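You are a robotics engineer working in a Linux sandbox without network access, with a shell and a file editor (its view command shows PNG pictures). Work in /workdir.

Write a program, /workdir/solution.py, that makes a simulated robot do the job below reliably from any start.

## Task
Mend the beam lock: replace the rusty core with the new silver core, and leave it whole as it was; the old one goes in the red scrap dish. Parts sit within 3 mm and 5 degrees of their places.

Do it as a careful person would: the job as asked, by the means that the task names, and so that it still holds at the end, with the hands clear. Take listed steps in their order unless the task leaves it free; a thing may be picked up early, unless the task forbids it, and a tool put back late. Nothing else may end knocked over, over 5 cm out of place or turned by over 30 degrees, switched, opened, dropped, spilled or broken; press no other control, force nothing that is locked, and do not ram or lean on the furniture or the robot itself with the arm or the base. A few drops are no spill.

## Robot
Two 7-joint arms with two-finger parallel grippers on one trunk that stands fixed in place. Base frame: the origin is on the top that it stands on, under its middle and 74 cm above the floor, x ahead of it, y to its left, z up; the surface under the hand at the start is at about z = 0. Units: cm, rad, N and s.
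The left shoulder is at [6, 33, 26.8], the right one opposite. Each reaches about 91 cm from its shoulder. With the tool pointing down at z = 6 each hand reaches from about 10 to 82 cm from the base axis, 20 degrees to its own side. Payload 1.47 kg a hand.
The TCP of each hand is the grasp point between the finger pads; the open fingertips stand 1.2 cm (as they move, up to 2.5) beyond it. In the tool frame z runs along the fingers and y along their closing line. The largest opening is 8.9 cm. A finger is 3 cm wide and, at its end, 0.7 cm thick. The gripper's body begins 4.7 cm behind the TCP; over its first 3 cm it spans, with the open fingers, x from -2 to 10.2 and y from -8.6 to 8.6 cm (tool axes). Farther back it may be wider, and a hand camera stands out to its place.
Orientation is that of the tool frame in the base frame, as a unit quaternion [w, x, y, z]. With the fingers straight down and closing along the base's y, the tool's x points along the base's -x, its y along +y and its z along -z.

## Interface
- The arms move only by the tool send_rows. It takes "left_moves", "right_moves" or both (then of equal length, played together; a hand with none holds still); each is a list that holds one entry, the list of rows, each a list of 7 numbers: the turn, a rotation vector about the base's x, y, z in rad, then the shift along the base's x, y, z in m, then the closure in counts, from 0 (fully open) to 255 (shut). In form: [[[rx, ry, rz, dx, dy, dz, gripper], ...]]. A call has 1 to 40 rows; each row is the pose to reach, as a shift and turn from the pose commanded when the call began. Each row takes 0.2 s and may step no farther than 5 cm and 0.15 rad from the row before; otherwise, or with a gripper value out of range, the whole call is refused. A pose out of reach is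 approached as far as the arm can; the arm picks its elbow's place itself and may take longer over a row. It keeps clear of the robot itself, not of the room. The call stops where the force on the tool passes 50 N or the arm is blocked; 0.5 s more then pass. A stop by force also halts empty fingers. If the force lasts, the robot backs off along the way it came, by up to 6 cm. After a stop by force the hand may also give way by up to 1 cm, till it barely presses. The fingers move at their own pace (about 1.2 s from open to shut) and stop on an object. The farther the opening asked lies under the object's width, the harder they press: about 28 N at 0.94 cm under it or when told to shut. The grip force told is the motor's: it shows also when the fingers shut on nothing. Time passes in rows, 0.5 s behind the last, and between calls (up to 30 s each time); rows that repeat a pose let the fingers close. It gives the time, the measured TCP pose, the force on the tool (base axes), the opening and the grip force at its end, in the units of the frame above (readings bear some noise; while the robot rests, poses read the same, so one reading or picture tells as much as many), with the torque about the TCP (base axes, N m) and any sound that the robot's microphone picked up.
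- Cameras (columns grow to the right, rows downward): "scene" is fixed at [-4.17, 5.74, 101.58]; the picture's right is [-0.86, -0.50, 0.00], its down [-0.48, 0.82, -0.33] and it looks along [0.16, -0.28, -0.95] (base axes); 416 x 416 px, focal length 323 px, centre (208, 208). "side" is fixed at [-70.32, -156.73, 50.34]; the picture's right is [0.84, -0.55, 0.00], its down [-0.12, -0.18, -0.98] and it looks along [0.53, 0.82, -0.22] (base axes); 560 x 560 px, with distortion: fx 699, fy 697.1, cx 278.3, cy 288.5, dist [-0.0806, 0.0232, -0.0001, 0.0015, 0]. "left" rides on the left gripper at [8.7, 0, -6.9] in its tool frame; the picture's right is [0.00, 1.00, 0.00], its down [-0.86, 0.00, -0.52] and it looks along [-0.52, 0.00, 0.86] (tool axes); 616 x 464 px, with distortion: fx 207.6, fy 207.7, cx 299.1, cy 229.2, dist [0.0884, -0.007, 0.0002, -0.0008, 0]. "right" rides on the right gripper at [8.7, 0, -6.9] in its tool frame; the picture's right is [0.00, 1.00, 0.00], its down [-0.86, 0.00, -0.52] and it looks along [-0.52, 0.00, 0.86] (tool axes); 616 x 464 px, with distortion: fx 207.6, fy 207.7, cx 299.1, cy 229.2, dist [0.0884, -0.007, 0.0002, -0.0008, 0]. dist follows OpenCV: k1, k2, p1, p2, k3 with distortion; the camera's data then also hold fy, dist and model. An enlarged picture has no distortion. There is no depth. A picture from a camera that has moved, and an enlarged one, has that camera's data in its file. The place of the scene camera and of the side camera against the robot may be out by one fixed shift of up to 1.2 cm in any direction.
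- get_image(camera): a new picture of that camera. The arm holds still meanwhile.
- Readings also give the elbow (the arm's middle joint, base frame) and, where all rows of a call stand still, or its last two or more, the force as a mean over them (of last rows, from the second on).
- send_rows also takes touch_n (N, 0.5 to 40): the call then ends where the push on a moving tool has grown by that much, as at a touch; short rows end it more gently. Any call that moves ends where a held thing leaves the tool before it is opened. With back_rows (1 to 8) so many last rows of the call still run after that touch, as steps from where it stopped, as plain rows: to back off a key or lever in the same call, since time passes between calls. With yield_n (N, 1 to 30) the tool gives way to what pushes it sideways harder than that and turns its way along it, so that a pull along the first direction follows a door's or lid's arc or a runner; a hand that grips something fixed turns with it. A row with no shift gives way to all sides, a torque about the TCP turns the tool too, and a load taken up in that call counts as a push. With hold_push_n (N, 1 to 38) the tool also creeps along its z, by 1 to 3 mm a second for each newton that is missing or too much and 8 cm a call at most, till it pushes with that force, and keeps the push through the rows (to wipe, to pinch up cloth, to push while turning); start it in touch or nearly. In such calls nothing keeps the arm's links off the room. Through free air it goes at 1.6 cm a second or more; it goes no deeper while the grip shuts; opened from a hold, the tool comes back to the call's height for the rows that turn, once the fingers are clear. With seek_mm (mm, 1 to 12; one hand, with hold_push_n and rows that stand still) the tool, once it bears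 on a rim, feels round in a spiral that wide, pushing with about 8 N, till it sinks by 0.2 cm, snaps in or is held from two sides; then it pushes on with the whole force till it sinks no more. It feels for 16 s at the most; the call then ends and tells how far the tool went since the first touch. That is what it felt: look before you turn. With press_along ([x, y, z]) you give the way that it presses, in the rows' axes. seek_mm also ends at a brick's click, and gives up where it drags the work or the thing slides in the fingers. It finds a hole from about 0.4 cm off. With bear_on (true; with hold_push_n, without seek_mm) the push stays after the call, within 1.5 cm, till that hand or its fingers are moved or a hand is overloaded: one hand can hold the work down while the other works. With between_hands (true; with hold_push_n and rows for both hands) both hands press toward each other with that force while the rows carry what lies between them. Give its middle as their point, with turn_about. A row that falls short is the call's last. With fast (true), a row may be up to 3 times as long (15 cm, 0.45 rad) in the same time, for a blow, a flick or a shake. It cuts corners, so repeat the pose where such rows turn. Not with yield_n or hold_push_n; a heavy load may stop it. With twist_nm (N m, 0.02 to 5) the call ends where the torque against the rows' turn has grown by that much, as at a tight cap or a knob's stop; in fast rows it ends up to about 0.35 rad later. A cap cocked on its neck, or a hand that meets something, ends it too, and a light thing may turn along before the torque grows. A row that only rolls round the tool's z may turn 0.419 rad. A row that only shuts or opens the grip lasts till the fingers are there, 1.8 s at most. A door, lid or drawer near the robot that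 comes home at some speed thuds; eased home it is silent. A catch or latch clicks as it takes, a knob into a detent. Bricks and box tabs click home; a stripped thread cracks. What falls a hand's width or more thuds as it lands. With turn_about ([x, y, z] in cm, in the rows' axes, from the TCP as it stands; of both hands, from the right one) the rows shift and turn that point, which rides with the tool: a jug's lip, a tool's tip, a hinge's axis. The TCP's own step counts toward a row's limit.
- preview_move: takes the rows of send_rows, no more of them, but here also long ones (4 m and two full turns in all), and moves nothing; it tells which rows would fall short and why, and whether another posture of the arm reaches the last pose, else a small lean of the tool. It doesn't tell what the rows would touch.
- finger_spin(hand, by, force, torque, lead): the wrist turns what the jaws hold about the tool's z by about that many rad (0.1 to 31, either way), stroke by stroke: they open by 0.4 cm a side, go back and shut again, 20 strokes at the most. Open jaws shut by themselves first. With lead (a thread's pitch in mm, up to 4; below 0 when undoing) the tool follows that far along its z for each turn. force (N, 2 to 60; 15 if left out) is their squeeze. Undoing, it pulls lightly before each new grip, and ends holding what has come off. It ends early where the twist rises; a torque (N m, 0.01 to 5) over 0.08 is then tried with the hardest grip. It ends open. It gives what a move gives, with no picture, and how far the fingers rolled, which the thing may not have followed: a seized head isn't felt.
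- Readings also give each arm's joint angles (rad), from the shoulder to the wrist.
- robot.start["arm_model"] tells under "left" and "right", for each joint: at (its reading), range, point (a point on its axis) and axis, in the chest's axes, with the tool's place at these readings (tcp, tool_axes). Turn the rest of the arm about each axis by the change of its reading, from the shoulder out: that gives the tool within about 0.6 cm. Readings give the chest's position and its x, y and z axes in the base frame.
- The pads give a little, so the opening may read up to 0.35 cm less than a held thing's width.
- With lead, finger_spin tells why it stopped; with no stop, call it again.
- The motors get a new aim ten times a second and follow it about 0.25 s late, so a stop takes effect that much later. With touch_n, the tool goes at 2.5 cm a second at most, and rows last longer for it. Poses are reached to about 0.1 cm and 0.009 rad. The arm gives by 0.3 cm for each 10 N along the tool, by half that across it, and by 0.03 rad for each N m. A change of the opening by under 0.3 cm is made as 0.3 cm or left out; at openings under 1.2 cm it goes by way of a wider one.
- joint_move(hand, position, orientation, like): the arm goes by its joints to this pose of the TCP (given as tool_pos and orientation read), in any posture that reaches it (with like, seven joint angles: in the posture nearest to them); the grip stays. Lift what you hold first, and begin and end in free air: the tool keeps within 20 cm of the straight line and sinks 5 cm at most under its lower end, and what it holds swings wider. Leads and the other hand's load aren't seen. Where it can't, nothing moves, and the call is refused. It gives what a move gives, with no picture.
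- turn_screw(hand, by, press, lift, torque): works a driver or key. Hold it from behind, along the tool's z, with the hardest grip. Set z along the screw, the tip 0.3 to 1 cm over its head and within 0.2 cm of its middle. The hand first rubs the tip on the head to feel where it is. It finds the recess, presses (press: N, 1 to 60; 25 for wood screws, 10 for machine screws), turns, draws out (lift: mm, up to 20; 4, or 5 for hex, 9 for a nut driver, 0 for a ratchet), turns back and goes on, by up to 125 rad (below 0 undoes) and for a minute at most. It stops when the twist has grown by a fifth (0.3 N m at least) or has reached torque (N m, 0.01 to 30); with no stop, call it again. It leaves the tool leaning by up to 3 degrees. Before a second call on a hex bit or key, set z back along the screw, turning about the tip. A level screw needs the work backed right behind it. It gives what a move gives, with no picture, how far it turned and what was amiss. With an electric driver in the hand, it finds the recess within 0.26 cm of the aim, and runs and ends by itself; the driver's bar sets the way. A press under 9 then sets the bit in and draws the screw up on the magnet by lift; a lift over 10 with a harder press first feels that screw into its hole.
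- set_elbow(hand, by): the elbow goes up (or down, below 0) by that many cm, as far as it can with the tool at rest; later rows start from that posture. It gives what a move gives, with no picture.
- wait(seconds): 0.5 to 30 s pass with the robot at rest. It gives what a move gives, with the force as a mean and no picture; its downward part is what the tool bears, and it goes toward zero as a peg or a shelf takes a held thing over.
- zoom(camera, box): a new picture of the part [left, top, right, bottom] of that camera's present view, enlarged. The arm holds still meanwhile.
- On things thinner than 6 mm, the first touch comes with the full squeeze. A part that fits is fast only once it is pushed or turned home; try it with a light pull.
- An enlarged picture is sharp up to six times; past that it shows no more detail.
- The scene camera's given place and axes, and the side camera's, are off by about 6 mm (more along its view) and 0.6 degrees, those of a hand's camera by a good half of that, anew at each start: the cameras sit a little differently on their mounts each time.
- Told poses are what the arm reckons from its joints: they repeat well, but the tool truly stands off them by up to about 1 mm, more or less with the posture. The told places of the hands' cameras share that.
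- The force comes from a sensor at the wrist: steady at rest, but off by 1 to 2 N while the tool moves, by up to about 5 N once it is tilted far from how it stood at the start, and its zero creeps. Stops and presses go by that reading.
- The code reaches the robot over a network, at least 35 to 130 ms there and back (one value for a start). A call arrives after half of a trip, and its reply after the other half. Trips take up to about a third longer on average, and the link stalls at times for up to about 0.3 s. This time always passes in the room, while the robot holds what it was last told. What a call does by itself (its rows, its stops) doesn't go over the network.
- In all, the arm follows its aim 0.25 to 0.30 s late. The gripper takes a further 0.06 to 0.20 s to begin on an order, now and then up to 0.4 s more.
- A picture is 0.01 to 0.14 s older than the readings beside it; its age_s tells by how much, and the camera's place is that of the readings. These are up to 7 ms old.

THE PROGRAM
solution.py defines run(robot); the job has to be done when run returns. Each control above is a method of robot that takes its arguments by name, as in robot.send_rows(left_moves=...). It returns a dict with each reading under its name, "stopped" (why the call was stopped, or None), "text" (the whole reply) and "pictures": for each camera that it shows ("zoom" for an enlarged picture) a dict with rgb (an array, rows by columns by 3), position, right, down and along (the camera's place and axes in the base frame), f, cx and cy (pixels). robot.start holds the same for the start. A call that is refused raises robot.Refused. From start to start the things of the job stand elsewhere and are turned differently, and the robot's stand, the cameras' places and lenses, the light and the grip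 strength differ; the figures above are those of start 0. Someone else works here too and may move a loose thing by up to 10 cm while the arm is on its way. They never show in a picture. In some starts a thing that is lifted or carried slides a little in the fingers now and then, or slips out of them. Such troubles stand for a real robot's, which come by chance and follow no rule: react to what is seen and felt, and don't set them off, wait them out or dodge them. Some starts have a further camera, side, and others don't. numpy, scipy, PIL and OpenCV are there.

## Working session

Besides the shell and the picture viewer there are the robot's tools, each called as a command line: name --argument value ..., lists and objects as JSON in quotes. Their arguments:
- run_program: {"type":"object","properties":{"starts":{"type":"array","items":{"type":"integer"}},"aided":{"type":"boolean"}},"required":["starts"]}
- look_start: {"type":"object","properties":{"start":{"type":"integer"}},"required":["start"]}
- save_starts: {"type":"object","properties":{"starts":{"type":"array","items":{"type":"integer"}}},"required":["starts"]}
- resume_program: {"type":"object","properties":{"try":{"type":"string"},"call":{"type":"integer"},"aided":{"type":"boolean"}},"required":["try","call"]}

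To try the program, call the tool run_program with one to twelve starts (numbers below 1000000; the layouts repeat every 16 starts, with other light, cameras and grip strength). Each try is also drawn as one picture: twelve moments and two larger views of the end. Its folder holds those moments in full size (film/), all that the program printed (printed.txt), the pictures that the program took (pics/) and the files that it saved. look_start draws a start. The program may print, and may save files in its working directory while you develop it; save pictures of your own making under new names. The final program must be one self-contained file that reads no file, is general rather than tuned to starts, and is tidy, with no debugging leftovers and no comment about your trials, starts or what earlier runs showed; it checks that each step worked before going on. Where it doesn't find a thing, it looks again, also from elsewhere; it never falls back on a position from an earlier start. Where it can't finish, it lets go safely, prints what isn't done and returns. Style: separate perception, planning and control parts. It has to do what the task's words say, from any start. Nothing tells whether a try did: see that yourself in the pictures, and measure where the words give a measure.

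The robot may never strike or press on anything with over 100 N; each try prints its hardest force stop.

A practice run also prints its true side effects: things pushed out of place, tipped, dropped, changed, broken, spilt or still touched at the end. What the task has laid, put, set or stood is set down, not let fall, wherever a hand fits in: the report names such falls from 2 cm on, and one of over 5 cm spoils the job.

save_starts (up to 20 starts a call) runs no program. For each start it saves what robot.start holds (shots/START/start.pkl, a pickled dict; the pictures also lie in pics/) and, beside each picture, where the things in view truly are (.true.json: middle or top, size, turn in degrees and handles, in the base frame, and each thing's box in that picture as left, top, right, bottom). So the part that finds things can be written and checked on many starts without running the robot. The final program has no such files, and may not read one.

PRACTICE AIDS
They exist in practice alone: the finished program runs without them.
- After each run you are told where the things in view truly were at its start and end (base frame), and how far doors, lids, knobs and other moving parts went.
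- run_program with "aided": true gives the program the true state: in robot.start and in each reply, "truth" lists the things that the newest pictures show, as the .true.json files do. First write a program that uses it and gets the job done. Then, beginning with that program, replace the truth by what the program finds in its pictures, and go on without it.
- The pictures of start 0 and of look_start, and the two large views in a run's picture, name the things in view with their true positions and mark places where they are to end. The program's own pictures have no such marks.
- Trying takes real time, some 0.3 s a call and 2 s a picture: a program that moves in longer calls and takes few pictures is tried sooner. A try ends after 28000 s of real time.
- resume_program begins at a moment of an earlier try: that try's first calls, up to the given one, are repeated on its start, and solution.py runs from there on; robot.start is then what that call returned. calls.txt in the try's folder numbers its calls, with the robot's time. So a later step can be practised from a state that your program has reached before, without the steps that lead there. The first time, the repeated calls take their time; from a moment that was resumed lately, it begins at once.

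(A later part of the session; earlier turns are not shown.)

```bash
cd /workdir; cat src/d_control.py; sed -n 222,245p src/c_plan.py
```

```text
# =============================================================================
# Control
# =============================================================================

class Lost(Failure):
    """The held part has left the fingers."""


class Struck(Failure):
    """A travelling arm has met something."""


class NoWay(Failure):
    """An arm can't get to a pose."""


class Rig:
    """The robot: passes calls on and keeps both hands' readings fresh."""

    def __init__(self, robot, planner):
        self.robot, self.planner = robot, planner
        self.hands = {side: Hand(self, side) for side in SIDES}
        self.sounds = ""

    @property
    def snapped(self):
        return "snap" in self.sounds

    def call(self, control, **arguments):
        reply = getattr(self.robot, control)(**arguments)
        for hand in self.hands.values():
            hand.read(reply)
        self.sounds += str(reply.get("heard") or "")
        return reply


class Hand:
    """One arm with its gripper."""

    def __init__(self, rig, side):
        self.rig, self.side = rig, side
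        self.arm = rig.planner.arms[side]
        self.read(rig.robot.start)
        self.aim = self.pose        # the pose last commanded
        self.closure = 255 * (1 - min(self.opening / FULL_OPENING, 1))
        self.part, self.hold = None, None       # what it holds, and how
        self.width, self.slant = None, DOWN     # the opening and the tool's axes as it took that
        self.stopped = None

    @property
    def other(self):
        return self.rig.hands[other_side(self.side)]

    def read(self, reply):
        if self.side + "_tool_pos" in reply:
            w, x, y, z = reply[self.side + "_orientation"]
            self.pose = Pose(reply[self.side + "_tool_pos"], Rotation.from_quat([x, y, z, w]).as_matrix())
            self.force = np.array(reply[self.side + "_force"], float)
            self.opening = reply[self.side + "_grip_width"]
            self.joints = np.array(reply[self.side + "_joint angles"], float)

    def check_hold(self, reply):
        if self.part and (self.opening < min(0.4 * self.width, self.width - 0.1)
                          or "left the tool" in str(reply["stopped"])):
            part, self.part = self.part, None
            if part.base is self:
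                part.lose()
                raise Lost(f"the {part.name} left the fingers")

    # ---- straight moves

    def rows(self, poses):
        return [[*map(float, np.r_[rotvec(pose.rot @ self.aim.rot.T), (pose.pos - self.aim.pos) / 100, self.closure])]
                for pose in poses]

    def play(self, poses, **options):
        """Goes through some poses, a row each. Tells whether it got to the last without a stop."""
        reply = self.rig.call("send_rows", **{self.side + "_moves": [self.rows(poses)]}, **options)
        arrived = not reply["stopped"] and not any("out of reach" in key for key in reply)
        self.aim, self.stopped = poses[-1] if arrived else self.pose, reply["stopped"]
        if not arrived and not options: log('   rows', reply["stopped"], [k for k in reply if 'reach' in k])
        self.check_hold(reply)
        return arrived

    def move(self, pose, step=1.5, rest=0, **options):
        """Goes straight to a pose, in steps of a length, and rests there for some rows."""
        shift, turn = pose.pos - self.aim.pos, rotvec(pose.rot @ self.aim.rot.T)
        count = int(np.clip(np.ceil(max(np.linalg.norm(shift) / step, np.linalg.norm(turn) / 0.1)), 1, 37))
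        return self.play([Pose(self.aim.pos + share * shift, spin(turn, share) @ self.aim.rot)
                          for share in np.arange(1, count) / count] + [pose] * (1 + rest), **options)

    def slide(self, by, step=1.0, **options):
        return self.move(self.aim.shifted(by), step, **options)

    def settle(self, pose, within=0.07):
        """In free air: goes to a pose and corrects until the readings agree."""
        self.move(pose, rest=1)
        for _ in range(3):
            distance, angle = self.pose.gap(pose)
            if distance < within and angle < 0.012:
                break
            if distance > 0.25 or angle > 0.02:
                self.aim = self.pose
                self.move(pose, rest=1)
            else:
                self.move(self.aim.shifted(0.6 * (pose.pos - self.pose.pos)), rest=1)
        if self.pose.gap(pose)[0] > 0.4 or self.pose.gap(pose)[1] > 0.04:
            raise Failure(f"the {self.side} hand can't reach its pose")

    # ---- the fingers

    def set_opening(self, opening):
        closure = float(np.clip(255 * (1 - opening / FULL_OPENING), 0, 255))
        if closure != self.closure:
            self.closure = closure
            self.move(self.aim, rest=2)

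    def grasp(self, part, hold, least, most):
        """Shuts on a part. Tells whether the fingers stopped at a width that it has."""
        self.set_opening(0)
        if not least < self.opening < most:
            log('   grasp', self.opening, least, most)
            return False
        local = self.aim.inverse() @ part.pose
        if hold is not Hold.BODY:       # the pads bring the part's axis into their middle plane
            axis = local.rot[:, 2]
            squared = Rotation.from_rotvec(np.cross(axis, unit(axis * [1, 0, 1]))).as_matrix()
            local = Pose(local.pos * [1, 0, 1], squared @ local.rot)
        self.slant = (plumb(self.aim, self.aim.pos) if hold is Hold.HEAD else self.aim).rot
        part.put(local, self)
        self.part, self.hold, self.width = part, hold, self.opening
        return True

    def release(self, opening):
        if self.part and self.part.base is self:
            self.part.put(self.part.pose)
        self.part = None
        self.set_opening(opening)

    # ---- moves in contact

    def press(self, limit, zero, floor):
        """Pushes down in small steps, easing off side loads, until a force limit or a height.

        What has snapped in is pushed on to its stop, with less force."""
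        load = self.force - zero
        for _ in range(45):
            snapped = self.rig.snapped
            if self.pose.pos[2] < floor:
                break
            self.slide([0.02 * load[0], 0.02 * load[1], -0.1])
            load = self.force - zero
            if load[2] > (min(limit, 11) if snapped else limit):
                break
        log('   press', load, self.pose.pos[2] - floor, self.rig.sounds)
        self.move(self.pose)

    def feel_down(self, floor):
        """Goes down gently until the tool bears on something. Tells whether it does above a height."""
        zero = self.force
        if self.slide((floor - self.aim.pos[2]) * UP, 0.1, touch_n=4):
            return False
        log('   touch', self.force - zero, self.pose.pos[2] - floor)
        self.press(5, zero, floor)
        return True

    # ---- long moves

    @property
    def load(self):
        """Balls that cover the held part, in the tool frame."""
        return [[*self.part.local(ball[:3]), ball[3]] for ball in self.part.balls] if self.part else []

    def travel(self, poses, later=(), beside_other=False):
        """Goes to the first pose, in a posture from which the others are in reach, and later ones if it can be."""
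        planner = self.rig.planner
        if not beside_other:
            self.other.rest()
        other = (self.other.joints, self.other.opening)
        postures, worths = planner.choices(self.side, poses, later, self.opening, self.joints, other)

        def serves(joints, best):
            worth = planner.worth(self.side, joints, poses, later, self.opening, other)[0]
            if worth <= max(best - (0.45 if self.part else 0.2), min(best - 0.1, 0.3)): log('   worth', worth, best)
            return worth > max(best - (0.45 if self.part else 0.2), min(best - 0.1, 0.3))

        if len(postures):
            ways = planner.glides(self.side, self.joints, self.aim, poses[0], self.opening, other, self.load)
            way, guess = next(((way, joints) for way, joints in itertools.islice(ways, 3) if serves(joints, worths[0])), (None, None))
            if way and self.glide(way) and not log('   glided', self.side, len(way), self.joints - guess[0]) and serves(self.joints[None], worths[0]) and self.can_reach(poses):
                return self.settle(poses[0], 0.2)
        tried = []
        if len(postures) and worths[0] < 0.6 and "no clear posture" in self.preview(poses):
            log('   no posture', worths[0])
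            postures = []
        for joints, worth in zip(postures, worths):
            if len(tried) < 5 and all(np.abs(joints - old).max() > 0.5 for old in tried):
                tried.append(joints)
                log('   by joints', self.side, self.part and self.part.name, self.joints, joints, worth)
                if self.go_by_joints(joints) and serves(self.joints[None], worth) and self.can_reach(poses):
                    return self.settle(poses[0], 0.2)
        planner.dead_ends.append((self.side, poses[-1]))
        raise NoWay(f"the {self.side} arm finds no way to {np.round(poses[-1].pos)}")

    def glide(self, way):
        """Takes the tool along a way. Tells whether the arm could follow it."""
        for k in range(0, len(way), 20):
            if not self.play(way[k:k + 20]):
                if self.stopped:
                    nearest = min(range(1, len(way)), key=lambda j: way[j].gap(self.pose)[0])
                    self.give_way(way[nearest].pos - way[nearest - 1].pos)
                return False
        return True

    def give_way(self, motion):
        """Backs off from something that stopped the arm, and keeps clear of that place from now on."""
        ahead, place = unit(motion - 1e-3 * UP), self.pose.pos
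        self.rig.planner.room.fixed.append(box(place + 3 * ahead, [1, 1, 1]))
        self.slide(-5 * ahead, touch_n=10)
        raise Struck(f"the {self.side} arm met something at {np.round(place)}")

    def preview(self, poses):
        return self.rig.call("preview_move", **{self.side + "_moves": [self.rows(poses)]})["text"]

    def can_reach(self, poses):
        text = self.preview(poses)
        if "every row is in reach" not in text: log('   preview', text[:300])
        return "every row is in reach" in text

    def rest(self):
        goal = np.r_[Planner.REST[:6], self.joints[6]]
        if np.abs(self.joints - goal).max() > 0.3 and not self.go_by_joints(goal):
            raise Failure(f"the {self.side} arm can't get out of the way")

    def go_by_joints(self, goal):
        """Takes the tool to where a posture has it; plans anew where the arm strays from the path."""
        for _ in range(4):
            way = self.rig.planner.path(self.side, self.joints, goal, self.opening,
                                        (self.other.joints, self.other.opening), self.load)
            if way is None:
                return False
            steps = [joints for a, b in zip(way, way[1:])
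                     for joints in np.linspace(a, b, 2 + int(np.abs((b - a) * STEP_WEIGHTS).max()))[1:]]
            before = self.joints
            if all(self.step_by_joints(joints) for joints in steps) or np.abs(self.joints - before).max() < 0.05:
                break
        distance, angle = self.pose.gap(self.arm.tool(goal))
        return distance < 1 and angle < 0.05

    def step_by_joints(self, joints):
        pose, before = self.arm.tool(joints), self.pose
        x, y, z, w = Rotation.from_matrix(pose.rot).as_quat().tolist()
        try:
            reply = self.rig.call("joint_move", hand=self.side, position=pose.pos.tolist(),
                                  orientation=[w, x, y, z], like=joints.tolist())
        except self.rig.robot.Refused as e:
            log('   refused', e, self.joints, joints)
            return False
        self.aim = self.pose if reply["stopped"] else pose
        if reply["stopped"] or np.abs(self.joints - joints).max() > 0.3: log('   jm', reply["stopped"], self.joints - joints)
        self.check_hold(reply)
        if reply["stopped"]:
            self.give_way(pose.pos - before.pos)
        return np.abs(self.joints - joints).max() < 0.5


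STEP_WEIGHTS = np.array([1.25, 1.25, 1.25, 1.25, 1, 1, 0.6])
        their_radii = their_radii + self.TRUNK_MARGIN * (their_links <= 2)

        def least_gap(one, one_radii, two, two_radii):
            square = (one ** 2).sum(-1)[:, :, None] + (two ** 2).sum(-1)[:, None] - 2 * one @ np.swapaxes(two, 1, 2)
            return (np.sqrt(np.maximum(square, 0)) - one_radii[:, None] - two_radii).min((1, 2))

        travelling = load is not None
        body = (links > 1) & ((radii > 1.6) | travelling)
        gaps = [(self.room.distance(centres[:, body], travelling) - radii[body]).min(1) * (1 if travelling else 2),
                least_gap(centres[:, body], radii[body], theirs, their_radii)]
        for near, far, margin in ((links <= 2, links >= 5, self.TRUNK_MARGIN), (links == 0, links == 4, 0),
                                  ((links == 3) | (links == 4), links == 7, 0), (links == 5, links == 7, -2)):
            gaps.append(least_gap(centres[:, near], radii[near], centres[:, far], radii[far]) - margin)
        return np.min(gaps, 0)

    def rate(self, side, joints, poses, opening, other):
        """Takes postures through some poses. Gives where they end, and their merits: -1 for those of no use."""
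        arm, joints, merit = self.arms[side], np.array(joints), np.ones(len(joints))
        for pose in poses:
            alive = merit > -0.2
            if alive.any():
                there, freedom = arm.follow(joints[alive], pose)
                joints[alive] = there
                merit[alive] = np.min([merit[alive], self.clearance(side, there, opening, other) / 5, (freedom - 1.5) / 7,
```

```bash
cd /workdir; cat src/e_job.py
```

```text
# =============================================================================
# The job
# =============================================================================

class Job:
    ATTEMPTS = 12
    SURVEY_HEIGHT = 37.0
    SURVEY_PLACES = [(25, -12), (25, 12), (25, -42), (25, 42), (30, -27), (30, 27), (30, 0)]

    # Where to try for a hole, along the tool's x and y; along x the camera is less sure of the part's place.
    POKES = 0.14 * np.array([[0, 0], [0, 0], [1, 0], [-1, 0], [0, 1], [0, -1], [2, 0], [-2, 0], [1, 1], [-1, -1],
                             [1, -1], [-1, 1], [3, 0], [-3, 0], [0, 2], [0, -2]])

    def __init__(self, robot):
        self.scene = Scene()
        self.room = Room(self.scene)
        self.planner = Planner(robot.start, self.room)
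        self.eyes = Eyes(robot, self.scene)
        self.rig = Rig(robot, self.planner)
        self.hands = self.rig.hands

    def steps(self):
        scene = self.scene
        return [("find the lock, the stand, the dish and the new core", self.survey),
                ("take the key out", lambda: self.park(scene.key)),
                ("take the ring pin out", lambda: self.park(scene.pin)),
                ("take the plate off", lambda: self.park(scene.plate)),
                ("put the rusty core in the scrap dish", self.scrap),
                ("fit the new core", lambda: self.fit(scene.new_core)),
                ("fit the plate", lambda: self.fit(scene.plate)),
                ("fit the ring pin", lambda: self.fit(scene.pin)),
                ("fit the key", lambda: self.fit(scene.key)),
                ("take the hands away", self.withdraw)]

    def do(self):
        """Does the steps in their order. Gives the names of those that aren't done, and why."""
        steps = self.steps()
        for k, (name, step) in enumerate(steps):
            log(name)
            try:
                self.attempt(step)
            except (Failure, self.rig.robot.Refused) as trouble:
                self.give_up()
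                return [name for name, _ in steps[k:]], trouble
        return [], None

    def give_up(self):
        """Sets down what the hands hold and takes them away, as far as that can be done."""
        for step in [functools.partial(self.let_go, hand) for hand in self.hands.values()] + [self.withdraw]:
            with contextlib.suppress(Failure, self.rig.robot.Refused):
                self.attempt(step)

    def attempt(self, step):
        """Does a step. After a mishap it begins anew, from where things then are."""
        self.planner.dead_ends.clear()
        for left in reversed(range(self.ATTEMPTS)):
            try:
                return step()
            except Failure as trouble:
                log('  TROUBLE', trouble)
                if not left:
                    raise

    # ---- looking

    def survey(self):
        scene = self.scene
        for hand in self.hands.values():
            self.room.widen(hand.arm.balls(hand.joints, hand.opening)[0], 5)
            if hand.pose.pos[2] < self.SURVEY_HEIGHT:
                hand.slide((self.SURVEY_HEIGHT - hand.pose.pos[2]) * UP, 3)
        fixtures = [scene.lock, scene.leaflet, scene.stand, scene.dish]
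        for k, (x, y) in enumerate(self.SURVEY_PLACES):
            missing = [thing for thing in fixtures if thing.pose is None]
            hand = self.hands["left" if y > 0 else "right"]
            if k < 2 or (missing and y + 15 < self.room.high[1]):
                hand.travel([Pose([x, y, self.SURVEY_HEIGHT], DOWN)])
                if k < 2:
                    self.calibrate(hand)
                for thing in missing:
                    if self.eyes.discover(hand, thing, np.array([x, y, 0]), 28) and thing is scene.lock:
                        self.room.widen(thing.pose.pos, 60)
        for thing in fixtures:
            if thing.pose is None:
                raise Failure(f"the {thing.name} isn't seen")
        self.find(scene.new_core, scene.stand.pose.pos)

    def calibrate(self, hand):
        """Shows a camera its own fingers, against another background if the first won't do."""
        level = hand.aim
        for lean in (0, 0.35):
            hand.move(level.turned(Y, lean))
            sights = []
            for opening in (7.5, 4.5, 1.5):
                hand.set_opening(opening)
                sights += self.eyes.finger_sights(hand)
            hand.set_opening(7.5)
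            hand.move(level)
            if self.eyes.calibrate(hand.side, sights):
                return
        raise Failure(f"the {hand.side} camera doesn't make out its fingers")

    def look_down(self, point, height):
        """Takes a camera over a point; one on a hand that holds something is used as it is. Gives that hand."""
        for left in (2, 1, 0):
            hand, tool = self.planner.lookout(point, height, [hand for hand in self.hands.values() if hand.part]
                                              or self.hands.values())
            if not hand.part:
                hand.set_opening(7.5)
            with contextlib.suppress(NoWay if left else ()):
                hand.travel([tool])
                return hand

    def find(self, thing, near):
        """Looks for a thing around a point, then all over the table."""
        middle = self.scene.lock.pose.pos[1]
        elsewhere = sorted((np.array([x, middle + aside, 0]) for x in (22, 42) for aside in (0, -24, 24, -46, 46)),
                           key=lambda point: np.linalg.norm(point - near))
        for k, point in enumerate([near, near] + elsewhere):
            aside = self.planner.random.normal(0, 4, 3) if k else 0     # so that no search repeats an earlier one
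            if self.sight(self.look_down(point + aside, 35 if k else 26), thing, point, 17 if k else 12):
                return
        raise Failure(f"the {thing.name} isn't seen")

    def sight(self, hand, thing, point, radius):
        """Looks for a thing within a radius of a point, and from near at what may be it. Tells whether it is there."""
        if not isinstance(thing, Part):
            return self.eyes.discover(hand, thing, point * [1, 1, 0], radius)
        suspects = self.eyes.suspects(hand, thing, point * [1, 1, 0], radius)
        if suspects and suspects[0][1] > Eyes.CERTAIN and self.eyes.on_table(thing, suspects[0][0]):
            thing.put(suspects[0][0])
            return True
        for _ in range(2):
            if not suspects or suspects[0][1] < Eyes.LIKELY:
                break
            spot = suspects[0][0](thing.spot)
            here = [pose for pose, _ in suspects if np.linalg.norm((pose(thing.spot) - spot)[:2]) < 3]
            if self.examine(thing, here[:3]):
                return True
            suspects = [entry for entry in suspects if entry[0] not in here]
        return False

    def examine(self, part, guesses):
        """Looks from two sides at a place where a part may lie. Tells whether it does."""
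        middle = guesses[0]([0, 0, part.length / 2])
        hand = self.look_down(middle, max(middle[2] + 13, 17))
        views = [self.eyes.view(hand, middle, 1.5 * part.size, [part])]
        hand.travel([max((hand.aim.turned(UP, turn) for turn in (-1.5, 1.5)), key=lambda tool: self.planner.ease(hand, [tool]))])
        views.append(self.eyes.view(hand, middle, 1.5 * part.size, [part]))
        return self.eyes.resolve(hand, views, part, guesses)

    def recover(self, part):
        """Finds a part that has gone missing: in a socket near where it last was, or lying about."""
        for socket in filter(None, (part.home, part.berth)):
            seat = socket.base.pose @ socket.seats[0]
            if np.linalg.norm((seat.pos - part.trace)[:2]) < 3:
                hand = self.look_down(seat.pos, 19)
                self.eyes.locate(hand, socket.base)
                if (self.eyes.measure_seat(hand, part, socket, socket.seats[0], Eyes.SURE)
                        or self.examine(part, [seat.shifted(socket.depth / 2 * UP)])):
                    return
        self.find(part, part.trace)

    def check(self, hand, thing, at=None):
        """Measures a thing from near. If it isn't there, finds it and has the step begin anew."""
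        if not self.eyes.locate(hand, thing, at):
            if isinstance(thing, Part):
                thing.lose()
            else:
                self.find(thing, thing.pose.pos)
            raise Failure(f"the {thing.name} is not where it was")

    # ---- the steps

    def park(self, part):
        """Takes a part off the lock and puts it in its hole in the stand, or on the table."""
        if part.pose is None:
            self.recover(part)
        if part.base is self.scene.stand or (part.base is None and part.pose.pos[2] < 2):
            return
        socket = part.berth
        hand = self.fetch(part, [socket.base.pose @ seat for seat in socket.seats] if socket else [], False)
        if socket and hand.hold is Hold.HEAD:
            self.insert(hand, socket)
        else:
            self.lay_aside(hand)

    def scrap(self):
        part, dish = self.scene.old_core, self.scene.dish

        def in_dish():
            return np.all(np.abs(dish.pose.local(part.pose(part.spot))) < [6.3, 4.8, 3.5])

        if part.pose is None:
            self.recover(part)
        if part.base is None and in_dish():
            return
        places = [Pose([x, y, 0.4], spin(UP, yaw)) for x, y in ((0, 0), (-2, -1), (2, 1), (2, -1), (-2, 1))
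                  for yaw in np.arange(4) * np.pi / 2]
        hand = self.fetch(part, [dish.pose @ place for place in places[:4]], False)
        tools = [Pose(place.pos + 5 * UP, place.rot @ hand.slant) for place in places]
        tool = tools[self.carry(hand, [dish.pose @ tool for tool in tools], 8)]
        self.check(hand, dish)
        self.set_down(hand, dish.pose @ tool, 0.4)
        self.check(self.look_down(dish.pose.pos, 19), dish)
        if not in_dish():
            raise Failure(f"the {part.name} lies beside the dish")

    def fit(self, part):
        socket = part.home
        hand = self.fetch(part, [socket.base.pose @ seat for seat in socket.seats], True)
        self.insert(hand, socket)

    def withdraw(self):
        for hand in self.hands.values():
            hand.rest()

    def let_go(self, hand):
        if hand.part:
            self.lay_aside(hand)

    # ---- taking

    def fetch(self, part, targets, by_its_head):
        """Gets a part into a hand; where it can't be taken as it is needed, lays it elsewhere first. Gives that hand."""
        for _ in range(4):
            if part.pose is None:
                self.recover(part)
            if part.base not in self.hands.values():
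                grip = part.upright and self.planner.top_grip(part, targets)
                if grip:
                    self.take(part, *grip)
                elif part.base:
                    raise Failure(f"no hand reaches the {part.name}")
                else:
                    self.pick_up(part, by_its_head)
            if by_its_head and part.base.hold is Hold.END:
                self.hand_over(part)
            if part.base.hold is Hold.HEAD or not by_its_head:
                return part.base
            self.lay_aside(part.base)
        raise Failure(f"the {part.name} can't be taken by its head")

    def take(self, part, side, grip, later):
        """Takes an upright part by its head, and draws it out."""
        hand, base = self.hands[side], part.base
        hand.set_opening(part.width + (1.5 if base else SPARE_OPENING))
        hand.travel(approach(self.planner.tool_at(part, grip)), later)
        if base is self.scene.stand:
            self.check(hand, base, part.local(2 * UP))
            self.confirm(hand, part, part.berth)
        else:
            self.check(hand, base or part)
        self.close_on(hand, part, self.planner.tool_at(part, grip), part.width, Hold.HEAD)
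        self.rig.sounds = ""
        zero = hand.force
        hand.move(hand.aim @ Pose([0, 0, -1.2]), 0.15)
        log('  pulled', part.name, hand.side, hand.force - zero, self.rig.sounds)
        hand.slide((HOVER - 1.2) * UP)
        if base is self.scene.stand:
            self.eyes.measure_hold(hand, sure_of_height=True)

    def pick_up(self, part, to_hand_over):
        """Takes a part that lies about."""
        side, tool, width, hold = self.planner.loose_grip(part, to_hand_over)
        hand, before = self.hands[side], part.pose
        hand.set_opening(width + SPARE_OPENING)
        hand.travel(approach(tool))
        self.check(hand, part)
        turn = rotvec(part.pose.rot @ before.rot.T)[2]
        log('  pick', side, part.pose.local(tool.pos), tool.rot[2, 2], width, hold)
        self.close_on(hand, part, Pose(part.pose(before.local(tool.pos)), spin(UP, turn) @ tool.rot), width, hold)
        hand.slide(HOVER * UP)

    def close_on(self, hand, part, tool, width, hold):
        opening, slack = hand.opening, 0.06 + width * (0.35 if hold is Hold.BODY else 0.14)
        hand.settle(tool @ Pose([0, 0, -3]))
        thin = hold is not Hold.HEAD and part.width < 1      # then the fingertips feel for the ground
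        hand.move(tool.shifted(-0.35 * thin * UP), 0.4, touch_n=5)
        log('   closing', hand.pose.pos - tool.pos, hand.stopped)
        if hand.stopped and hand.pose.pos[2] < tool.pos[2] + 0.3:
            hand.move(hand.pose.shifted(0.04 * UP))
        if hand.stopped or not hand.grasp(part, hold, width - slack, width + slack):
            hand.set_opening(opening)
            hand.move(tool @ Pose([0, 0, -HOVER]))
            self.planner.misses.append(tool)
            raise Failure(f"the fingers missed the {part.name}")

    def hand_over(self, part):
        """The hand that holds a part by its end holds it out, and the other takes it by its head."""
        giver = part.base
        taker, opening = giver.other, part.width + 1.3
        giver.travel([self.planner.offer(giver)])
        taker.set_opening(opening)
        tool = self.planner.head_grip(part, giver.pose)
        taker.travel([tool @ Pose([0, 0, -5]), tool], beside_other=True)
        if not self.eyes.measure_offer(taker, part):
            raise Failure(f"the {part.name} isn't seen in the {giver.side} hand")
        tool = self.planner.head_grip(part, giver.pose, tool)
        taker.settle(tool @ Pose([0, 0, -2.5]))
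        if not (taker.move(tool, 0.3, touch_n=6) and taker.grasp(part, Hold.HEAD, part.width - 0.15, part.width + 0.15)):
            taker.set_opening(opening)
            taker.move(tool @ Pose([0, 0, -5]))
            raise Failure(f"the {taker.side} hand missed the {part.name}")
        log('  both', giver.force, taker.force)
        giver.release(giver.width + 1.5)
        giver.move(giver.aim @ Pose([0, 0, -7]))
        taker.move(taker.aim @ Pose([0, 0, -2]))
        self.eyes.measure_hold(taker, sure_of_height=True)

    # ---- putting

    def carry(self, hand, tools, height):
        """Takes the held part to a height over one of some poses, the first ones rather than the last. Gives its index.

        If the arm gets to none, the part is laid aside, where the other hand can take it."""
        for _ in range(3):
            best = np.argmax([self.planner.ease(hand, approach(tool)) - 0.1 * np.linalg.norm(tool.pos - tools[0].pos)
                              for tool in tools])
            with contextlib.suppress(NoWay):
                hand.travel(approach(tools[best], height))
                return best
        part = hand.part
        self.lay_aside(hand)
        raise Failure(f"the {hand.side} arm can't take the {part.name} to its place")

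    def lay_aside(self, hand):
        """Sets the held part down on a bare spot of the table."""
        part = hand.part
        tool = self.planner.bare_spot(hand, part.size)
        hand.travel(approach(tool, 9))
        patch = plumb(tool, (tool @ part.local)([0, 0, part.length / 2])).shifted(-tool.pos[2] * UP)
        if not self.eyes.is_bare(hand, patch, [0.8 * part.size, 3.2]):
            self.room.fixed.append(box(patch.pos, [2, 2, 2]))
            raise Failure("the spot on the table is taken")
        self.set_down(hand, tool, 0)

    def set_down(self, hand, tool, ground):
        """Lowers the held part at a pose of the tool until it touches the ground, lets go and sees where it lies."""
        part = hand.part
        tips = [[x, 0, fingertip(hand.opening)] for x in (-1.3, 1.3)]
        lowest = tool(np.vstack([part.local(part.shape.points), tips]))[:, 2].min()
        tool = tool.shifted((ground - lowest) * UP)
        if hand.move(tool.shifted(1.8 * UP), 0.5, touch_n=5):
            hand.move(tool.shifted(-1.0 * UP), 0.1, touch_n=4)
        log('  set down', part.name, hand.pose.pos - tool.pos)
        if hand.pose.pos[2] > tool.pos[2] + 1.6:
            hand.move(tool.shifted(HOVER * UP))
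            raise Failure(f"something is in the way of the {part.name}")
        hand.move(hand.pose.shifted(0.03 * UP))
        hand.release(hand.width + 1.2)
        hand.slide((HOVER + 3) * UP)
        hand.set_opening(7.5)
        part.lose()
        if not self.sight(hand, part, part.trace, 5):
            raise Failure(f"the {part.name} isn't seen where it was set down")

    def insert(self, hand, socket):
        """Puts the held part into a socket, and sees that it sits there."""
        part, base = hand.part, socket.base
        seat = socket.seats[self.carry(hand, [base.pose @ seat @ part.local.inverse() for seat in socket.seats],
                                       socket.depth + 4.5)]
        self.check(hand, base, seat(socket.depth * UP))
        self.eyes.measure_hold(hand, sure_of_height=False)
        zero, self.rig.sounds = hand.force, ""
        floor = self.enter(hand, base.pose @ seat, socket.depth).pos[2] - 0.7
        snaps = socket is part.home
        if snaps:
            hand.press(18, zero, floor)
        if part.round and not self.rig.snapped:
            self.find_keyway(hand, zero, floor)
        hand.release(part.width + 1.3)
        part.put(seat, base)
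        hand.aim = hand.pose
        hand.slide(3.4 * UP)
        if snaps and not self.rig.snapped:
            self.press_home(hand, part)
        hand.move(plumb(hand.aim, hand.aim.pos).shifted(3 * UP))
        hand.set_opening(part.width + 2)
        self.check(hand, base, seat(socket.depth * UP))
        self.confirm(hand, part, socket)
        if snaps:
            distance, angle = seat.gap(part.local)
            log('  seated', distance, angle, self.rig.sounds)
            if not self.rig.snapped or distance > 0.4 or angle > 0.15:
                raise Failure(f"the {part.name} isn't home")
            part.put(seat, base)

    def confirm(self, hand, part, socket):
        seat = min(socket.seats, key=lambda seat: seat.gap(part.local)[1])
        if not self.eyes.measure_seat(hand, part, socket, seat, Eyes.LIKELY):
            part.lose()
            raise Failure(f"the {part.name} isn't in the {socket.base.name}")

    def enter(self, hand, seat, depth):
        """Lowers the held part into a hole, trying around it if it meets the rim. Gives the tool's pose at the seat."""
        part = hand.part
        for k, poke in enumerate(self.POKES):
            tool = seat @ part.local.inverse() @ Pose([*poke, 0])
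            hand.settle(tool.shifted((depth + (0.5 if k else 1.0)) * UP), 0.05)
            touched = hand.feel_down(tool.pos[2] - 0.8)
            short = hand.pose.pos[2] - tool.pos[2]
            log('  insert', part.name, poke, short, self.rig.sounds)
            if touched and short < depth / 2:
                return tool
            hand.slide((depth + 0.8 - min(short, depth)) * UP, 0.3)
            if not touched:
                break
            if k == 0:      # it stood on the rim, which tells how far it sticks out of the fingers
                part.local = part.local.shifted(np.clip(short - depth, -0.25, 1) * UP)
                hand.slide(3 * UP)
                self.eyes.measure_hold(hand, sure_of_height=True)
        hand.slide(4 * UP)
        raise Failure(f"the {part.name} doesn't find its hole")

    def find_keyway(self, hand, zero, floor):
        """Turns a core to and fro under a light push until its lugs catch in their slots, then pushes again."""
        first, axis = hand.pose.shifted(-0.15 * UP), Pose(hand.part.pose.pos)
        for angles in (np.arange(0, 0.2, 0.02), np.arange(0.18, -0.2, -0.02), np.arange(-0.18, 0.01, 0.02)):
            if not hand.play([nudged(first, axis, [0, 0, 0, 0, 0, angle]) for angle in angles], twist_nm=0.1):
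                hand.move(nudged(hand.aim, axis, [0, 0, 0, 0, 0, 2 * (angles[0] - angles[1])]))
                break
        log('   twisted', rotvec(hand.pose.rot @ first.rot.T), hand.pose.pos - first.pos)
        hand.press(18, zero, floor)

    def press_home(self, hand, part):
        """Presses on top of a part with the fingertips; on the plate, to either side of the core."""
        opening = 1.9 if part is self.scene.plate else 0
        top = part.pose((part.length + fingertip(opening)) * UP)
        top = plumb(Pose(top, hand.aim.rot), top)
        hand.set_opening(opening)
        hand.settle(top.shifted(1.5 * UP))
        zero = hand.force
        if hand.feel_down(top.pos[2] - 0.6):
            hand.press(38, zero, top.pos[2] - 0.6)
        hand.move(top.shifted(3 * UP))


def run(robot):
    undone, trouble = Job(robot).do()
    if undone:
        print(f"Stopped because {trouble}. Not done: {'; '.join(undone)}.")
    else:
        print("The new core is in the lock, the lock is whole again, and the rusty core is in the scrap dish.")
```

```bash
cd /workdir; cat src/b1_shapes.py src/b2_models.py
```

```text
# =============================================================================
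# Perception: shapes and their edges in a picture
# =============================================================================

def circle(radius, z, x=0.0, y=0.0):
    angles = np.arange(24) * np.pi / 12
    return np.c_[x + radius * np.cos(angles), y + radius * np.sin(angles), np.full(24, z)]


def oblong(half_x, half_y, corner, z, x=0.0, y=0.0):
    """A level rectangle with rounded corners."""
    quarter, step = np.divmod(np.arange(20), 5)
    angles = (quarter + step / 4) * np.pi / 2
    signs = np.array([[1, 1], [-1, 1], [-1, -1], [1, -1]])[quarter]
    flat = signs * [half_x - corner, half_y - corner] + corner * np.c_[np.cos(angles), np.sin(angles)]
    return np.c_[flat + [x, y], np.full(20, z)]


def prism(top, bottom):
    """The solid under a level contour, down to a height."""
    return np.vstack([top, top * [1, 1, 0] + bottom * UP])


def cuboid(xs, ys, zs):
    return np.array(list(itertools.product(xs, ys, zs)), float)


@dataclass
class Shape:
    """Points along the edges of convex solids and along marks on them, and the solids' faces."""
    points: np.ndarray
    tangents: np.ndarray
    normals: np.ndarray     # of the two faces that meet at each point
    sharp: np.ndarray       # whether the edge shows also where it is no outline
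    hulls: list

    @staticmethod
    def of(solids=(), rims=(), lines=(), spacing=0.1):
        """Solids are given by their corners, rims as level contours, lines as (from, to, one facing or two)."""
        edges, hulls = [(a, b, facings[0], facings[-1]) for a, b, *facings in lines], []
        for rim in rims:
            edges += [(a, b, UP, UP) for a, b in zip(rim, np.roll(rim, 1, 0))]
        for corners in solids:
            hull = ConvexHull(corners)
            hulls.append(np.unique(hull.equations.round(5), axis=0))
            for face, k in itertools.product(range(len(hull.simplices)), range(3)):
                one, two = hull.equations[face, :3], hull.equations[hull.neighbors[face, k], :3]
                if face < hull.neighbors[face, k] and one @ two < 0.9999:
                    edges.append((*corners[np.delete(hull.simplices[face], k)], one, two))
        a, b, one, two = np.array(edges, float).swapaxes(0, 1)
        lengths = np.linalg.norm(b - a, axis=1)
        along = np.arange(spacing / 2, lengths.sum(), spacing)
        edge = np.searchsorted(np.cumsum(lengths), along)
        tangents = unit(b[edge] - a[edge])
        cosine = (one * two).sum(1)[edge]
        return Shape(b[edge] - tangents * (np.cumsum(lengths)[edge] - along)[:, None], tangents,
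                     np.stack([one, two], 1)[edge], (cosine < 0.8) | (cosine > 0.9999), hulls)

    def at(self, pose):
        hulls = [np.c_[faces[:, :3] @ pose.rot.T, faces[:, 3] - faces[:, :3] @ (pose.pos @ pose.rot)]
                 for faces in self.hulls]
        return Shape(pose(self.points), self.tangents @ pose.rot.T, self.normals @ pose.rot.T, self.sharp, hulls)

    def __add__(self, other):
        return Shape(np.vstack([self.points, other.points]), np.vstack([self.tangents, other.tangents]),
                     np.vstack([self.normals, other.normals]), np.r_[self.sharp, other.sharp],
                     self.hulls + other.hulls)


def hidden(points, eye, hulls):
    """Which points lie in or behind some convex solids, seen from an eye."""
    covered = np.zeros(len(points), bool)
    for faces in hulls:
        inside = -(points @ faces[:, :3].T + faces[:, 3] + 0.02)
        outward = (eye - points) @ faces[:, :3].T + 1e-9
        enters = np.where(outward < 0, inside / outward, 0).max(1, initial=0)
        covered |= enters < np.where(outward > 0, inside / outward, 1).min(1, initial=1)
    return covered


def heading(across, count):
    """Which of so many directions, over half a turn, each edge is square to."""
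    return np.round(np.arctan2(across[:, 1], across[:, 0]) * count / np.pi).astype(int) % count


def balanced(evidence, across):
    """The mean evidence for some edges; the direction that is borne out worst counts for half."""
    weights = (across @ np.array([[1, 0.707, 0, -0.707], [0, 0.707, 1, 0.707]])) ** 8 + 1e-3
    return (evidence.mean(-1) + (evidence @ (weights / weights.sum(0)).astype(np.float32)).min(-1)) / 2


class View:
    """A picture without distortion, its camera's pose, and the solids that may block its sight."""

    EDGE = 0.015    # a step in the log of the brightness, per pixel, that makes a clear edge

    def __init__(self, picture, camera, blockers=()):
        self.rgb, self.camera, self.blockers = picture["rgb"], camera, list(blockers)
        self.focal, self.centre = picture["f"], np.array([picture["cx"], picture["cy"]])
        self.size = np.array(self.rgb.shape[1::-1])
        self.levels = np.log(cv2.GaussianBlur(self.rgb.astype(np.float32), (0, 0), 0.9) + 18)

    def project(self, points):
        seen = self.camera.local(points)
        return seen[..., :2] / np.maximum(seen[..., 2:], 0.1) * self.focal + self.centre

    def scale(self, point):
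        """Pixels to the cm at a point."""
        return self.focal / max(self.camera.local(point)[2], 1)

    def shows(self, points, blockers=None):
        pixels = self.project(points)
        inside = np.all((pixels > 3) & (pixels < self.size - 4), axis=1)
        inside[inside] = ~hidden(points[inside], self.camera.pos, self.blockers if blockers is None else blockers)
        return inside

    def around(self, layer, points, radius):
        """The mean of a layer of the picture within about a radius of each point."""
        column, row = np.clip(self.project(points).round().astype(int), 0, self.size - 1).T
        width = 1 + int(2 * radius * self.scale(points.mean(0)))
        return cv2.blur(layer.astype(np.float32), (width, width))[row, column]

    def edges(self, shape, most, cell=2, sliding=False):
        """Points of a shape's edges that the picture should show, and their directions in the picture.

        Of the points that run the same way through a cell of pixels, one is kept."""
        facing = (shape.normals * (self.camera.pos - shape.points)[:, None]).sum(2) > 0
        keep = np.flatnonzero((facing[:, 0] != facing[:, 1]) | (shape.sharp & facing[:, 0]))
        keep = keep[::1 + len(keep) // (4 * most)]
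        if sliding:
            keep = keep[~hidden(shape.points[keep], self.camera.pos, shape.hulls)]
        else:
            keep = keep[self.shows(shape.points[keep], shape.hulls + self.blockers)]
        points = shape.points[keep]
        pixels = self.project(points)
        across = unit((self.project(points + 1e-3 * shape.tangents[keep]) - pixels)[:, ::-1] * [1, -1] + 1e-12)
        keep = np.sort(np.unique(np.round(pixels / cell) @ [4, 1e5] + heading(across, 4), return_index=True)[1])
        keep = keep[np.linspace(0, len(keep) - 1, min(most, len(keep))).astype(int)]
        return points[keep], across[keep]

    def clearness(self):
        """For eight directions: how clear an edge runs through each pixel."""
        dx, dy = (cv2.Sobel(self.levels, cv2.CV_32F, 1 - k, k, scale=1 / 8) for k in (0, 1))
        slopes = np.array([np.sqrt(((dx * np.cos(angle) + dy * np.sin(angle)) ** 2).mean(2))
                           for angle in np.arange(8, dtype=np.float32) * np.pi / 8])
        square = np.maximum(slopes - 1.5 * np.roll(slopes, 4, 0), 0) ** 2
        return square / (square + self.EDGE ** 2)

    def edge_maps(self, shrink):
        """For eight directions: how clear an edge lies near each pixel of the shrunk picture."""
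        maps = []
        for clear in self.clearness:
            clear = cv2.dilate(clear, np.ones((1 + 2 * round(shrink / 2),) * 2))
            clear = cv2.resize(clear, None, fx=1 / shrink, fy=1 / shrink, interpolation=cv2.INTER_AREA)
            maps.append(np.pad((clear + cv2.dilate(clear, np.ones((3, 3)))) / 2, 1, constant_values=0.25))
        return np.array(maps)

    def nearest_edges(self, pixels, across, reach):
        """Looks square to each expected edge. Gives the offset of the likeliest one and its clearness."""
        offsets = np.arange(-np.ceil(2 * reach) - 2, np.ceil(2 * reach) + 3)
        samples = (pixels[:, None, None] + offsets[:, None, None] * across[:, None, None]
                   + np.arange(-2, 3)[:, None] * (across[:, ::-1] * [1, -1])[:, None, None])
        samples = samples.reshape(len(pixels), -1, 2).astype(np.float32)
        profile = cv2.remap(self.levels, samples, None, cv2.INTER_LINEAR, borderMode=cv2.BORDER_REPLICATE)
        profile = profile.reshape(len(pixels), len(offsets), 5, 3).mean(2)
        slope = np.linalg.norm(profile[:, 2:] - profile[:, :-2], axis=2) / (2 * 3 ** 0.5)
        before, middle, after = slope[:, :-2], slope[:, 1:-1], slope[:, 2:]
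        peaks = offsets[2:-2] + 0.5 * (before - after) / np.minimum(before - 2 * middle + after, -1e-9)
        clear = np.where((middle >= before) & (middle > after), middle ** 2 / (middle ** 2 + self.EDGE ** 2), 0)
        best = (clear * np.exp(-0.5 * (peaks / reach) ** 2)).argmax(1)
        rows = np.arange(len(pixels))
        return np.clip(peaks[rows, best], offsets[0], offsets[-1]), clear[rows, best]

    def support(self, shape):
        """The share of a shape's edges that the picture bears out."""
        points, across = self.edges(shape, 600)
        if len(points) < 8:
            return 0.0
        miss, clear = self.nearest_edges(self.project(points), across, 1.5)
        return balanced(clear * np.exp(-0.5 * (miss / 1.5) ** 2), across)


def nudged(pose, pivot, change):
    """A pose after a shift and a turn, both given in a pivot's frame."""
    return pivot @ Pose(change[:3], Rotation.from_rotvec(change[3:]).as_matrix()) @ pivot.inverse() @ pose


def search(view, shape, guesses, shifts, step, count):
    """Slides some guesses of a shape's pose by many shifts. Gives the best few poses that differ."""
    middle = guesses[0](shape.points.mean(0)) + shifts.mean(0)
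    shrink = max(1.05, 0.5 * step * view.scale(middle))
    maps = view.edge_maps(shrink)
    _, height, width = maps.shape
    # Shifts are taken in patches, within which the shape shows the same edges.
    patch = np.round((shifts - shifts.mean(0)) / (0.3 * np.linalg.norm(middle - view.camera.pos))) @ [1, 1e2, 1e4]
    found = []
    for guess, some in itertools.product(guesses, [shifts[patch == k] for k in np.unique(patch)]):
        points, across = view.edges(shape.at(guess.shifted(some.mean(0))), 150, 2 * shrink, np.ptp(shifts, axis=0).max() > 5)
        if len(points) < 12:
            continue
        x, y, z = (view.camera.local(points - some.mean(0)).T[:, None].astype(np.float32)
                   + (some @ view.camera.rot).T[:, :, None].astype(np.float32))
        zoom, (left, top) = np.float32(view.focal / shrink) / np.maximum(z, 0.1), (view.centre + 0.5) / shrink + 1
        column = np.clip(x * zoom + np.float32(left), 0, width - 1).astype(np.int32)
        row = np.clip(y * zoom + np.float32(top), 0, height - 1).astype(np.int32)
        scores = balanced(maps.ravel()[(heading(across, 8) * height + row) * width + column], across)
        found.append((scores.max(), guess.shifted(some[scores.argmax()])))
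    best, probes = [], shape.points[::1 + len(shape.points) // 200]
    for score, pose in sorted(found, key=lambda entry: -entry[0]):
        if len(best) < count and all(cdist(pose(probes), old(probes)).min(1).max() > 3 * step for old in best):
            best.append(pose)
            pose.score = score
    return best


def fit(sights, guess, pivot, doubts, reach, start=None):
    """Moves a pose until the edges of its shapes meet those in their views, given as (view, shape).

    Doubts tell how far the guess may be off along and about the pivot's axes; reach is how far the
    start may be off, in cm. Gives the pose and its support."""
    doubts = np.array(doubts, float)
    off = pivot.inverse() @ (start or guess) @ guess.inverse() @ pivot
    change = np.r_[off.pos, rotvec(off.rot)]
    for share in (1, 0.7, 0.5, 0.35, 0.25, 0.15, 0.1, 0):
        pose, rows, misses, weights = nudged(guess, pivot, change), [], [], []
        for view, shape in sights:
            points, across = view.edges(shape.at(pose), 400)
            if len(points) < 8:
                continue
            pixels = view.project(points)
            width = max(share * reach * view.scale(points.mean(0)), 1.3)
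            miss, clear = view.nearest_edges(pixels, across, width)
            moved = [view.project(nudged(guess, pivot, change + 1e-4 * axis)(pose.local(points))) for axis in np.eye(6)]
            rows.append(((np.array(moved) - pixels) * across).sum(2).T * doubts / 1e-4 / (0.5 * width))
            misses.append(miss / (0.5 * width))
            weights.append(clear * min(1, 50 / len(points)))
        if not rows:
            return guess, 0.0
        rows, misses, weights, stride = np.vstack(rows), np.concatenate(misses), np.concatenate(weights), np.zeros(6)
        for _ in range(4):
            trusted = rows.T * weights / (1 + (misses - rows @ stride) ** 2 / 2)
            stride = np.linalg.solve(trusted @ rows + np.eye(6), trusted @ misses - change / (doubts + 1e-9))
        change = change + stride * doubts
    pose = nudged(guess, pivot, change)
    return pose, np.mean([view.support(shape.at(pose)) for view, shape in sights])


def grid(reach, step, axes=(X, Y)):
    """Shifts along two axes, out to a reach."""
    line = step * np.arange(-np.ceil(reach / step), np.ceil(reach / step) + 1)
    return np.array(list(itertools.product(line, line))) @ np.array(axes)


# =============================================================================
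# Perception: what the things look like
# =============================================================================

def slab(half_thickness, *profile):
    """The edges of a flat piece that stands in the x-z plane, from its half widths at some heights."""
    contour = np.array([[-x, 0, z] for x, z in profile[::-1]] + [[x, 0, z] for x, z in profile])
    normals, half = unit(np.cross(np.diff(contour, axis=0), Y)), half_thickness * Y
    return ([(a + s * half, b + s * half, s * Y, normal) for a, b, normal in zip(contour, contour[1:], normals) for s in (-1, 1)]
            + [(a - half, a + half, one, two) for a, one, two in zip(contour[1:], normals, normals[1:]) if a[2] < 0.3])


def hoop(radius, wire, z):
    """A ring of wire that stands in the x-z plane."""
    around, over = (angles.ravel() for angles in np.meshgrid(np.arange(96) * np.pi / 48, np.arange(12) * np.pi / 6))

    def normal(around, over):
        return np.c_[np.cos(over) * np.cos(around), np.sin(over), np.cos(over) * np.sin(around)]

    points = radius * normal(around, 0 * over) + wire * normal(around, over) + z * UP
    along, across = (Shape(points, unit(np.cross(*pair)), np.stack(pair, 1), np.zeros(len(points), bool), [])
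                     for pair in [(normal(around, over - 0.26), normal(around, over + 0.26)),
                                  (normal(around - 0.033, over + 0.01), normal(around + 0.033, over + 0.01))])
    return along + across


def turned_part(*profile):
    """A round solid about the z axis, from its radii at some heights."""
    return np.vstack([circle(radius, z) for radius, z in profile])


HOUSING = prism(oblong(2.8, 4.7, 0.7, 7.5), 4.7)
BEAM_SHAPE = Shape.of([prism(oblong(19.8, 5.45, 0.8, 3.6), 1.0), HOUSING], spacing=0.4)

HOUSING_SHAPE = Shape.of(
    [HOUSING]
    + [prism(oblong(1.3, 1.4, 0.2, 7.7, y=y), 7.5) for y in (-2.8, 2.8)]
    + [np.vstack([prism(circle(0.3, 8.25, x, -3), 7.7), circle(0.2, 8.35, x, -3)]) for x in (-0.8, 0.8)],
    [circle(0.22, 7.7, y=2.8), circle(0.72, 7.5)])

PLATE_SHAPE = Shape.of(
    [prism(oblong(1.68, 4.18, 0.6, 0.78), 0)],
    [circle(0.86, 0.8), circle(0.22, 0.8, y=2.8), circle(0.4, 0.8, -0.8, -3), circle(0.4, 0.8, 0.8, -3)])
PLATE_SHAPE += Shape.of(
    rims=[circle(0.86, 0.0), circle(0.22, 0.0, y=2.8), circle(0.4, 0.0, -0.8, -3), circle(0.4, 0.0, 0.8, -3)]).at(Pose(rot=DOWN))

PLATE_LETTERS = grid(1, 0.1) * [1.1, 0.25, 0] + [0, -1.6, 0.8]      # where its upper side bears a word

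CORE_BARREL = Shape.of(
    [turned_part((0.45, 0), (0.61, 0.15), (0.61, 0.41)), turned_part((0.61, 0.55), (0.61, 2.2)),
     turned_part((0.95, 2.2), (0.95, 2.4)), turned_part((0.755, 2.4), (0.755, 3.12), (0.68, 3.2))], spacing=0.06)

WAFER = np.array([[-0.21, 0.61, 0], [0.21, 0.61, 0], [0.21, 0.61, 0.09], [-0.21, 0.61, 0.09]])

CORE_SLOT = Shape.of(rims=[oblong(0.39, 0.121, 0.005, 3.2)], spacing=0.04)

CORE_SHAPE = CORE_BARREL + CORE_SLOT + Shape.of(
    [cuboid((0.55 * s, 0.95 * s), (-0.14, 0.14), (1.92, 2.2)) for s in (-1, 1)],
    lines=[(*WAFER[[k - 1, k]] * [1, s, 1] + z * UP, s * Y)
           for s in (-1, 1) for z in (0.745, 0.995, 1.245, 1.495) for k in range(4)], spacing=0.06)

KEY_SHAPE = Shape.of(
    [np.vstack([cuboid((inset - x, x - inset), (-y, y), (4 - z + inset, 4 + z - inset))
                for x, z in ((0.68, 1.28), (1.18, 0.78)) for inset, y in ((0.0, 0.18), (0.03, 0.27), (0.1, 0.3))])],
    lines=slab(0.1, (0.12, 0.0), (0.35, 0.25), (0.26, 0.52), (0.34, 0.82), (0.25, 1.1), (0.31, 1.42), (0.25, 1.7),
               (0.35, 2.0), (0.35, 2.35), (0.65, 2.35), (0.65, 2.7)), spacing=0.04)

PIN_SHAFT = Shape.of([turned_part((0.06, 0.0), (0.11, 0.12), (0.11, 2.3)), turned_part((0.36, 2.3), (0.36, 2.55))],
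                     spacing=0.03)
PIN_SHAPE = PIN_SHAFT + hoop(0.95, 0.115, 3.58)

# Seen from the plane of its ring, the pin shows only the ring's outer side.
PIN_EDGE_ON = PIN_SHAFT + Shape.of(
    [turned_part(*[(0.95 + 0.115 * np.cos(over), 0.115 * np.sin(over)) for over in np.arange(-3, 4) * np.pi / 6])],
    spacing=0.03).at(Pose([0, 0, 3.58], spin(X, np.pi / 2)))

STAND_BLOCKS = [(1.6, 1.2, 2.3, 3.4, -2.0), (1.0, 1.0, 2.3, 3.4, 3.0), (1.6, 1.6, 2.1, -3.2, -2.0)]

STAND_SHAPE = (
    Shape.of([prism(oblong(6.47, 5.47, 0.1, 0.87), 0)], spacing=0.3)
    + Shape.of([prism(oblong(a, b, 0.2, top, x, y), 0.9) for a, b, top, x, y in STAND_BLOCKS],
               [oblong(0.45, 0.18, 0.01, 2.3, 3.4, -2), circle(0.25, 2.3, 3.4, 3), circle(0.7, 2.1, -3.2, -2)]))

DISH_SHAPE = Shape.of(rims=[oblong(6.42, 4.95, 1.0, 2.97)], spacing=0.2)

# The leaflet's sheet leans back from its lower edge. Its lower half is looked for, with the lines between its panels.
SHEET = Pose(rot=spin(X, -0.47))
LEAFLET_SHAPE = Shape.of(
    lines=[(SHEET([x, 0, 0.9]), SHEET([x, 0, 14.5]), SHEET(-Y)) for x in (-21.0, -10.0, 5.0, 21.0)]
    + [(SHEET([-20.0, 0, z]), SHEET([20.0, 0, z]), SHEET(-Y)) for z in (0.1, 14.5)], spacing=0.3)
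LEAFLET_SHAPE.hulls += Shape.of([SHEET(cuboid((-21, 21), (0.1, 0.5), (0, 30)))]).hulls


def finger_lines(opening):
    """Edges of the two fingers that stand out against the background, in the tool frame."""
    tip, lines = fingertip(opening), []
    for s in (-1, 1):
        inner, outer = s * opening / 2, s * (opening / 2 + 0.694)
        lines += [([-1.437, inner, tip - 2.7], [-1.437, inner, tip - 0.5], X),
                  ([-1.1, inner, tip - 0.189], [1.1, inner, tip - 0.189], X),
                  ([1.62, outer, tip - 0.9], [1.62, outer, tip - 0.35], X),
                  ([1.57, outer - s * 0.12, tip - 0.255], [1.57, outer - s * 0.38, tip - 0.255], X)]
    return Shape.of(lines=lines, spacing=0.05)


@functools.lru_cache
def gripper_shape(opening):
    """Solids that cover the gripper, in the tool frame."""
    half, tip, solids = opening / 2, fingertip(opening), [cuboid((-2.5, 3.2), (-5, 5), (-14, -4.2))]
    for s in (-1, 1):
        solids += [cuboid((-1.55, 1.7), (s * (half - 0.03), s * (half + 0.8)), (tip - 5.5, tip - 0.15)),
                   np.vstack([cuboid((-1.6, 1.7), (s * (half + 0.2), s * (half + 1.8)), [tip - 2.2]),
                              cuboid((-1.9, 1.9), (s * 1.0, s * (4.5 + 0.6 * half)), [-5])])]
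    return Shape.of(solids, spacing=0.6)
```

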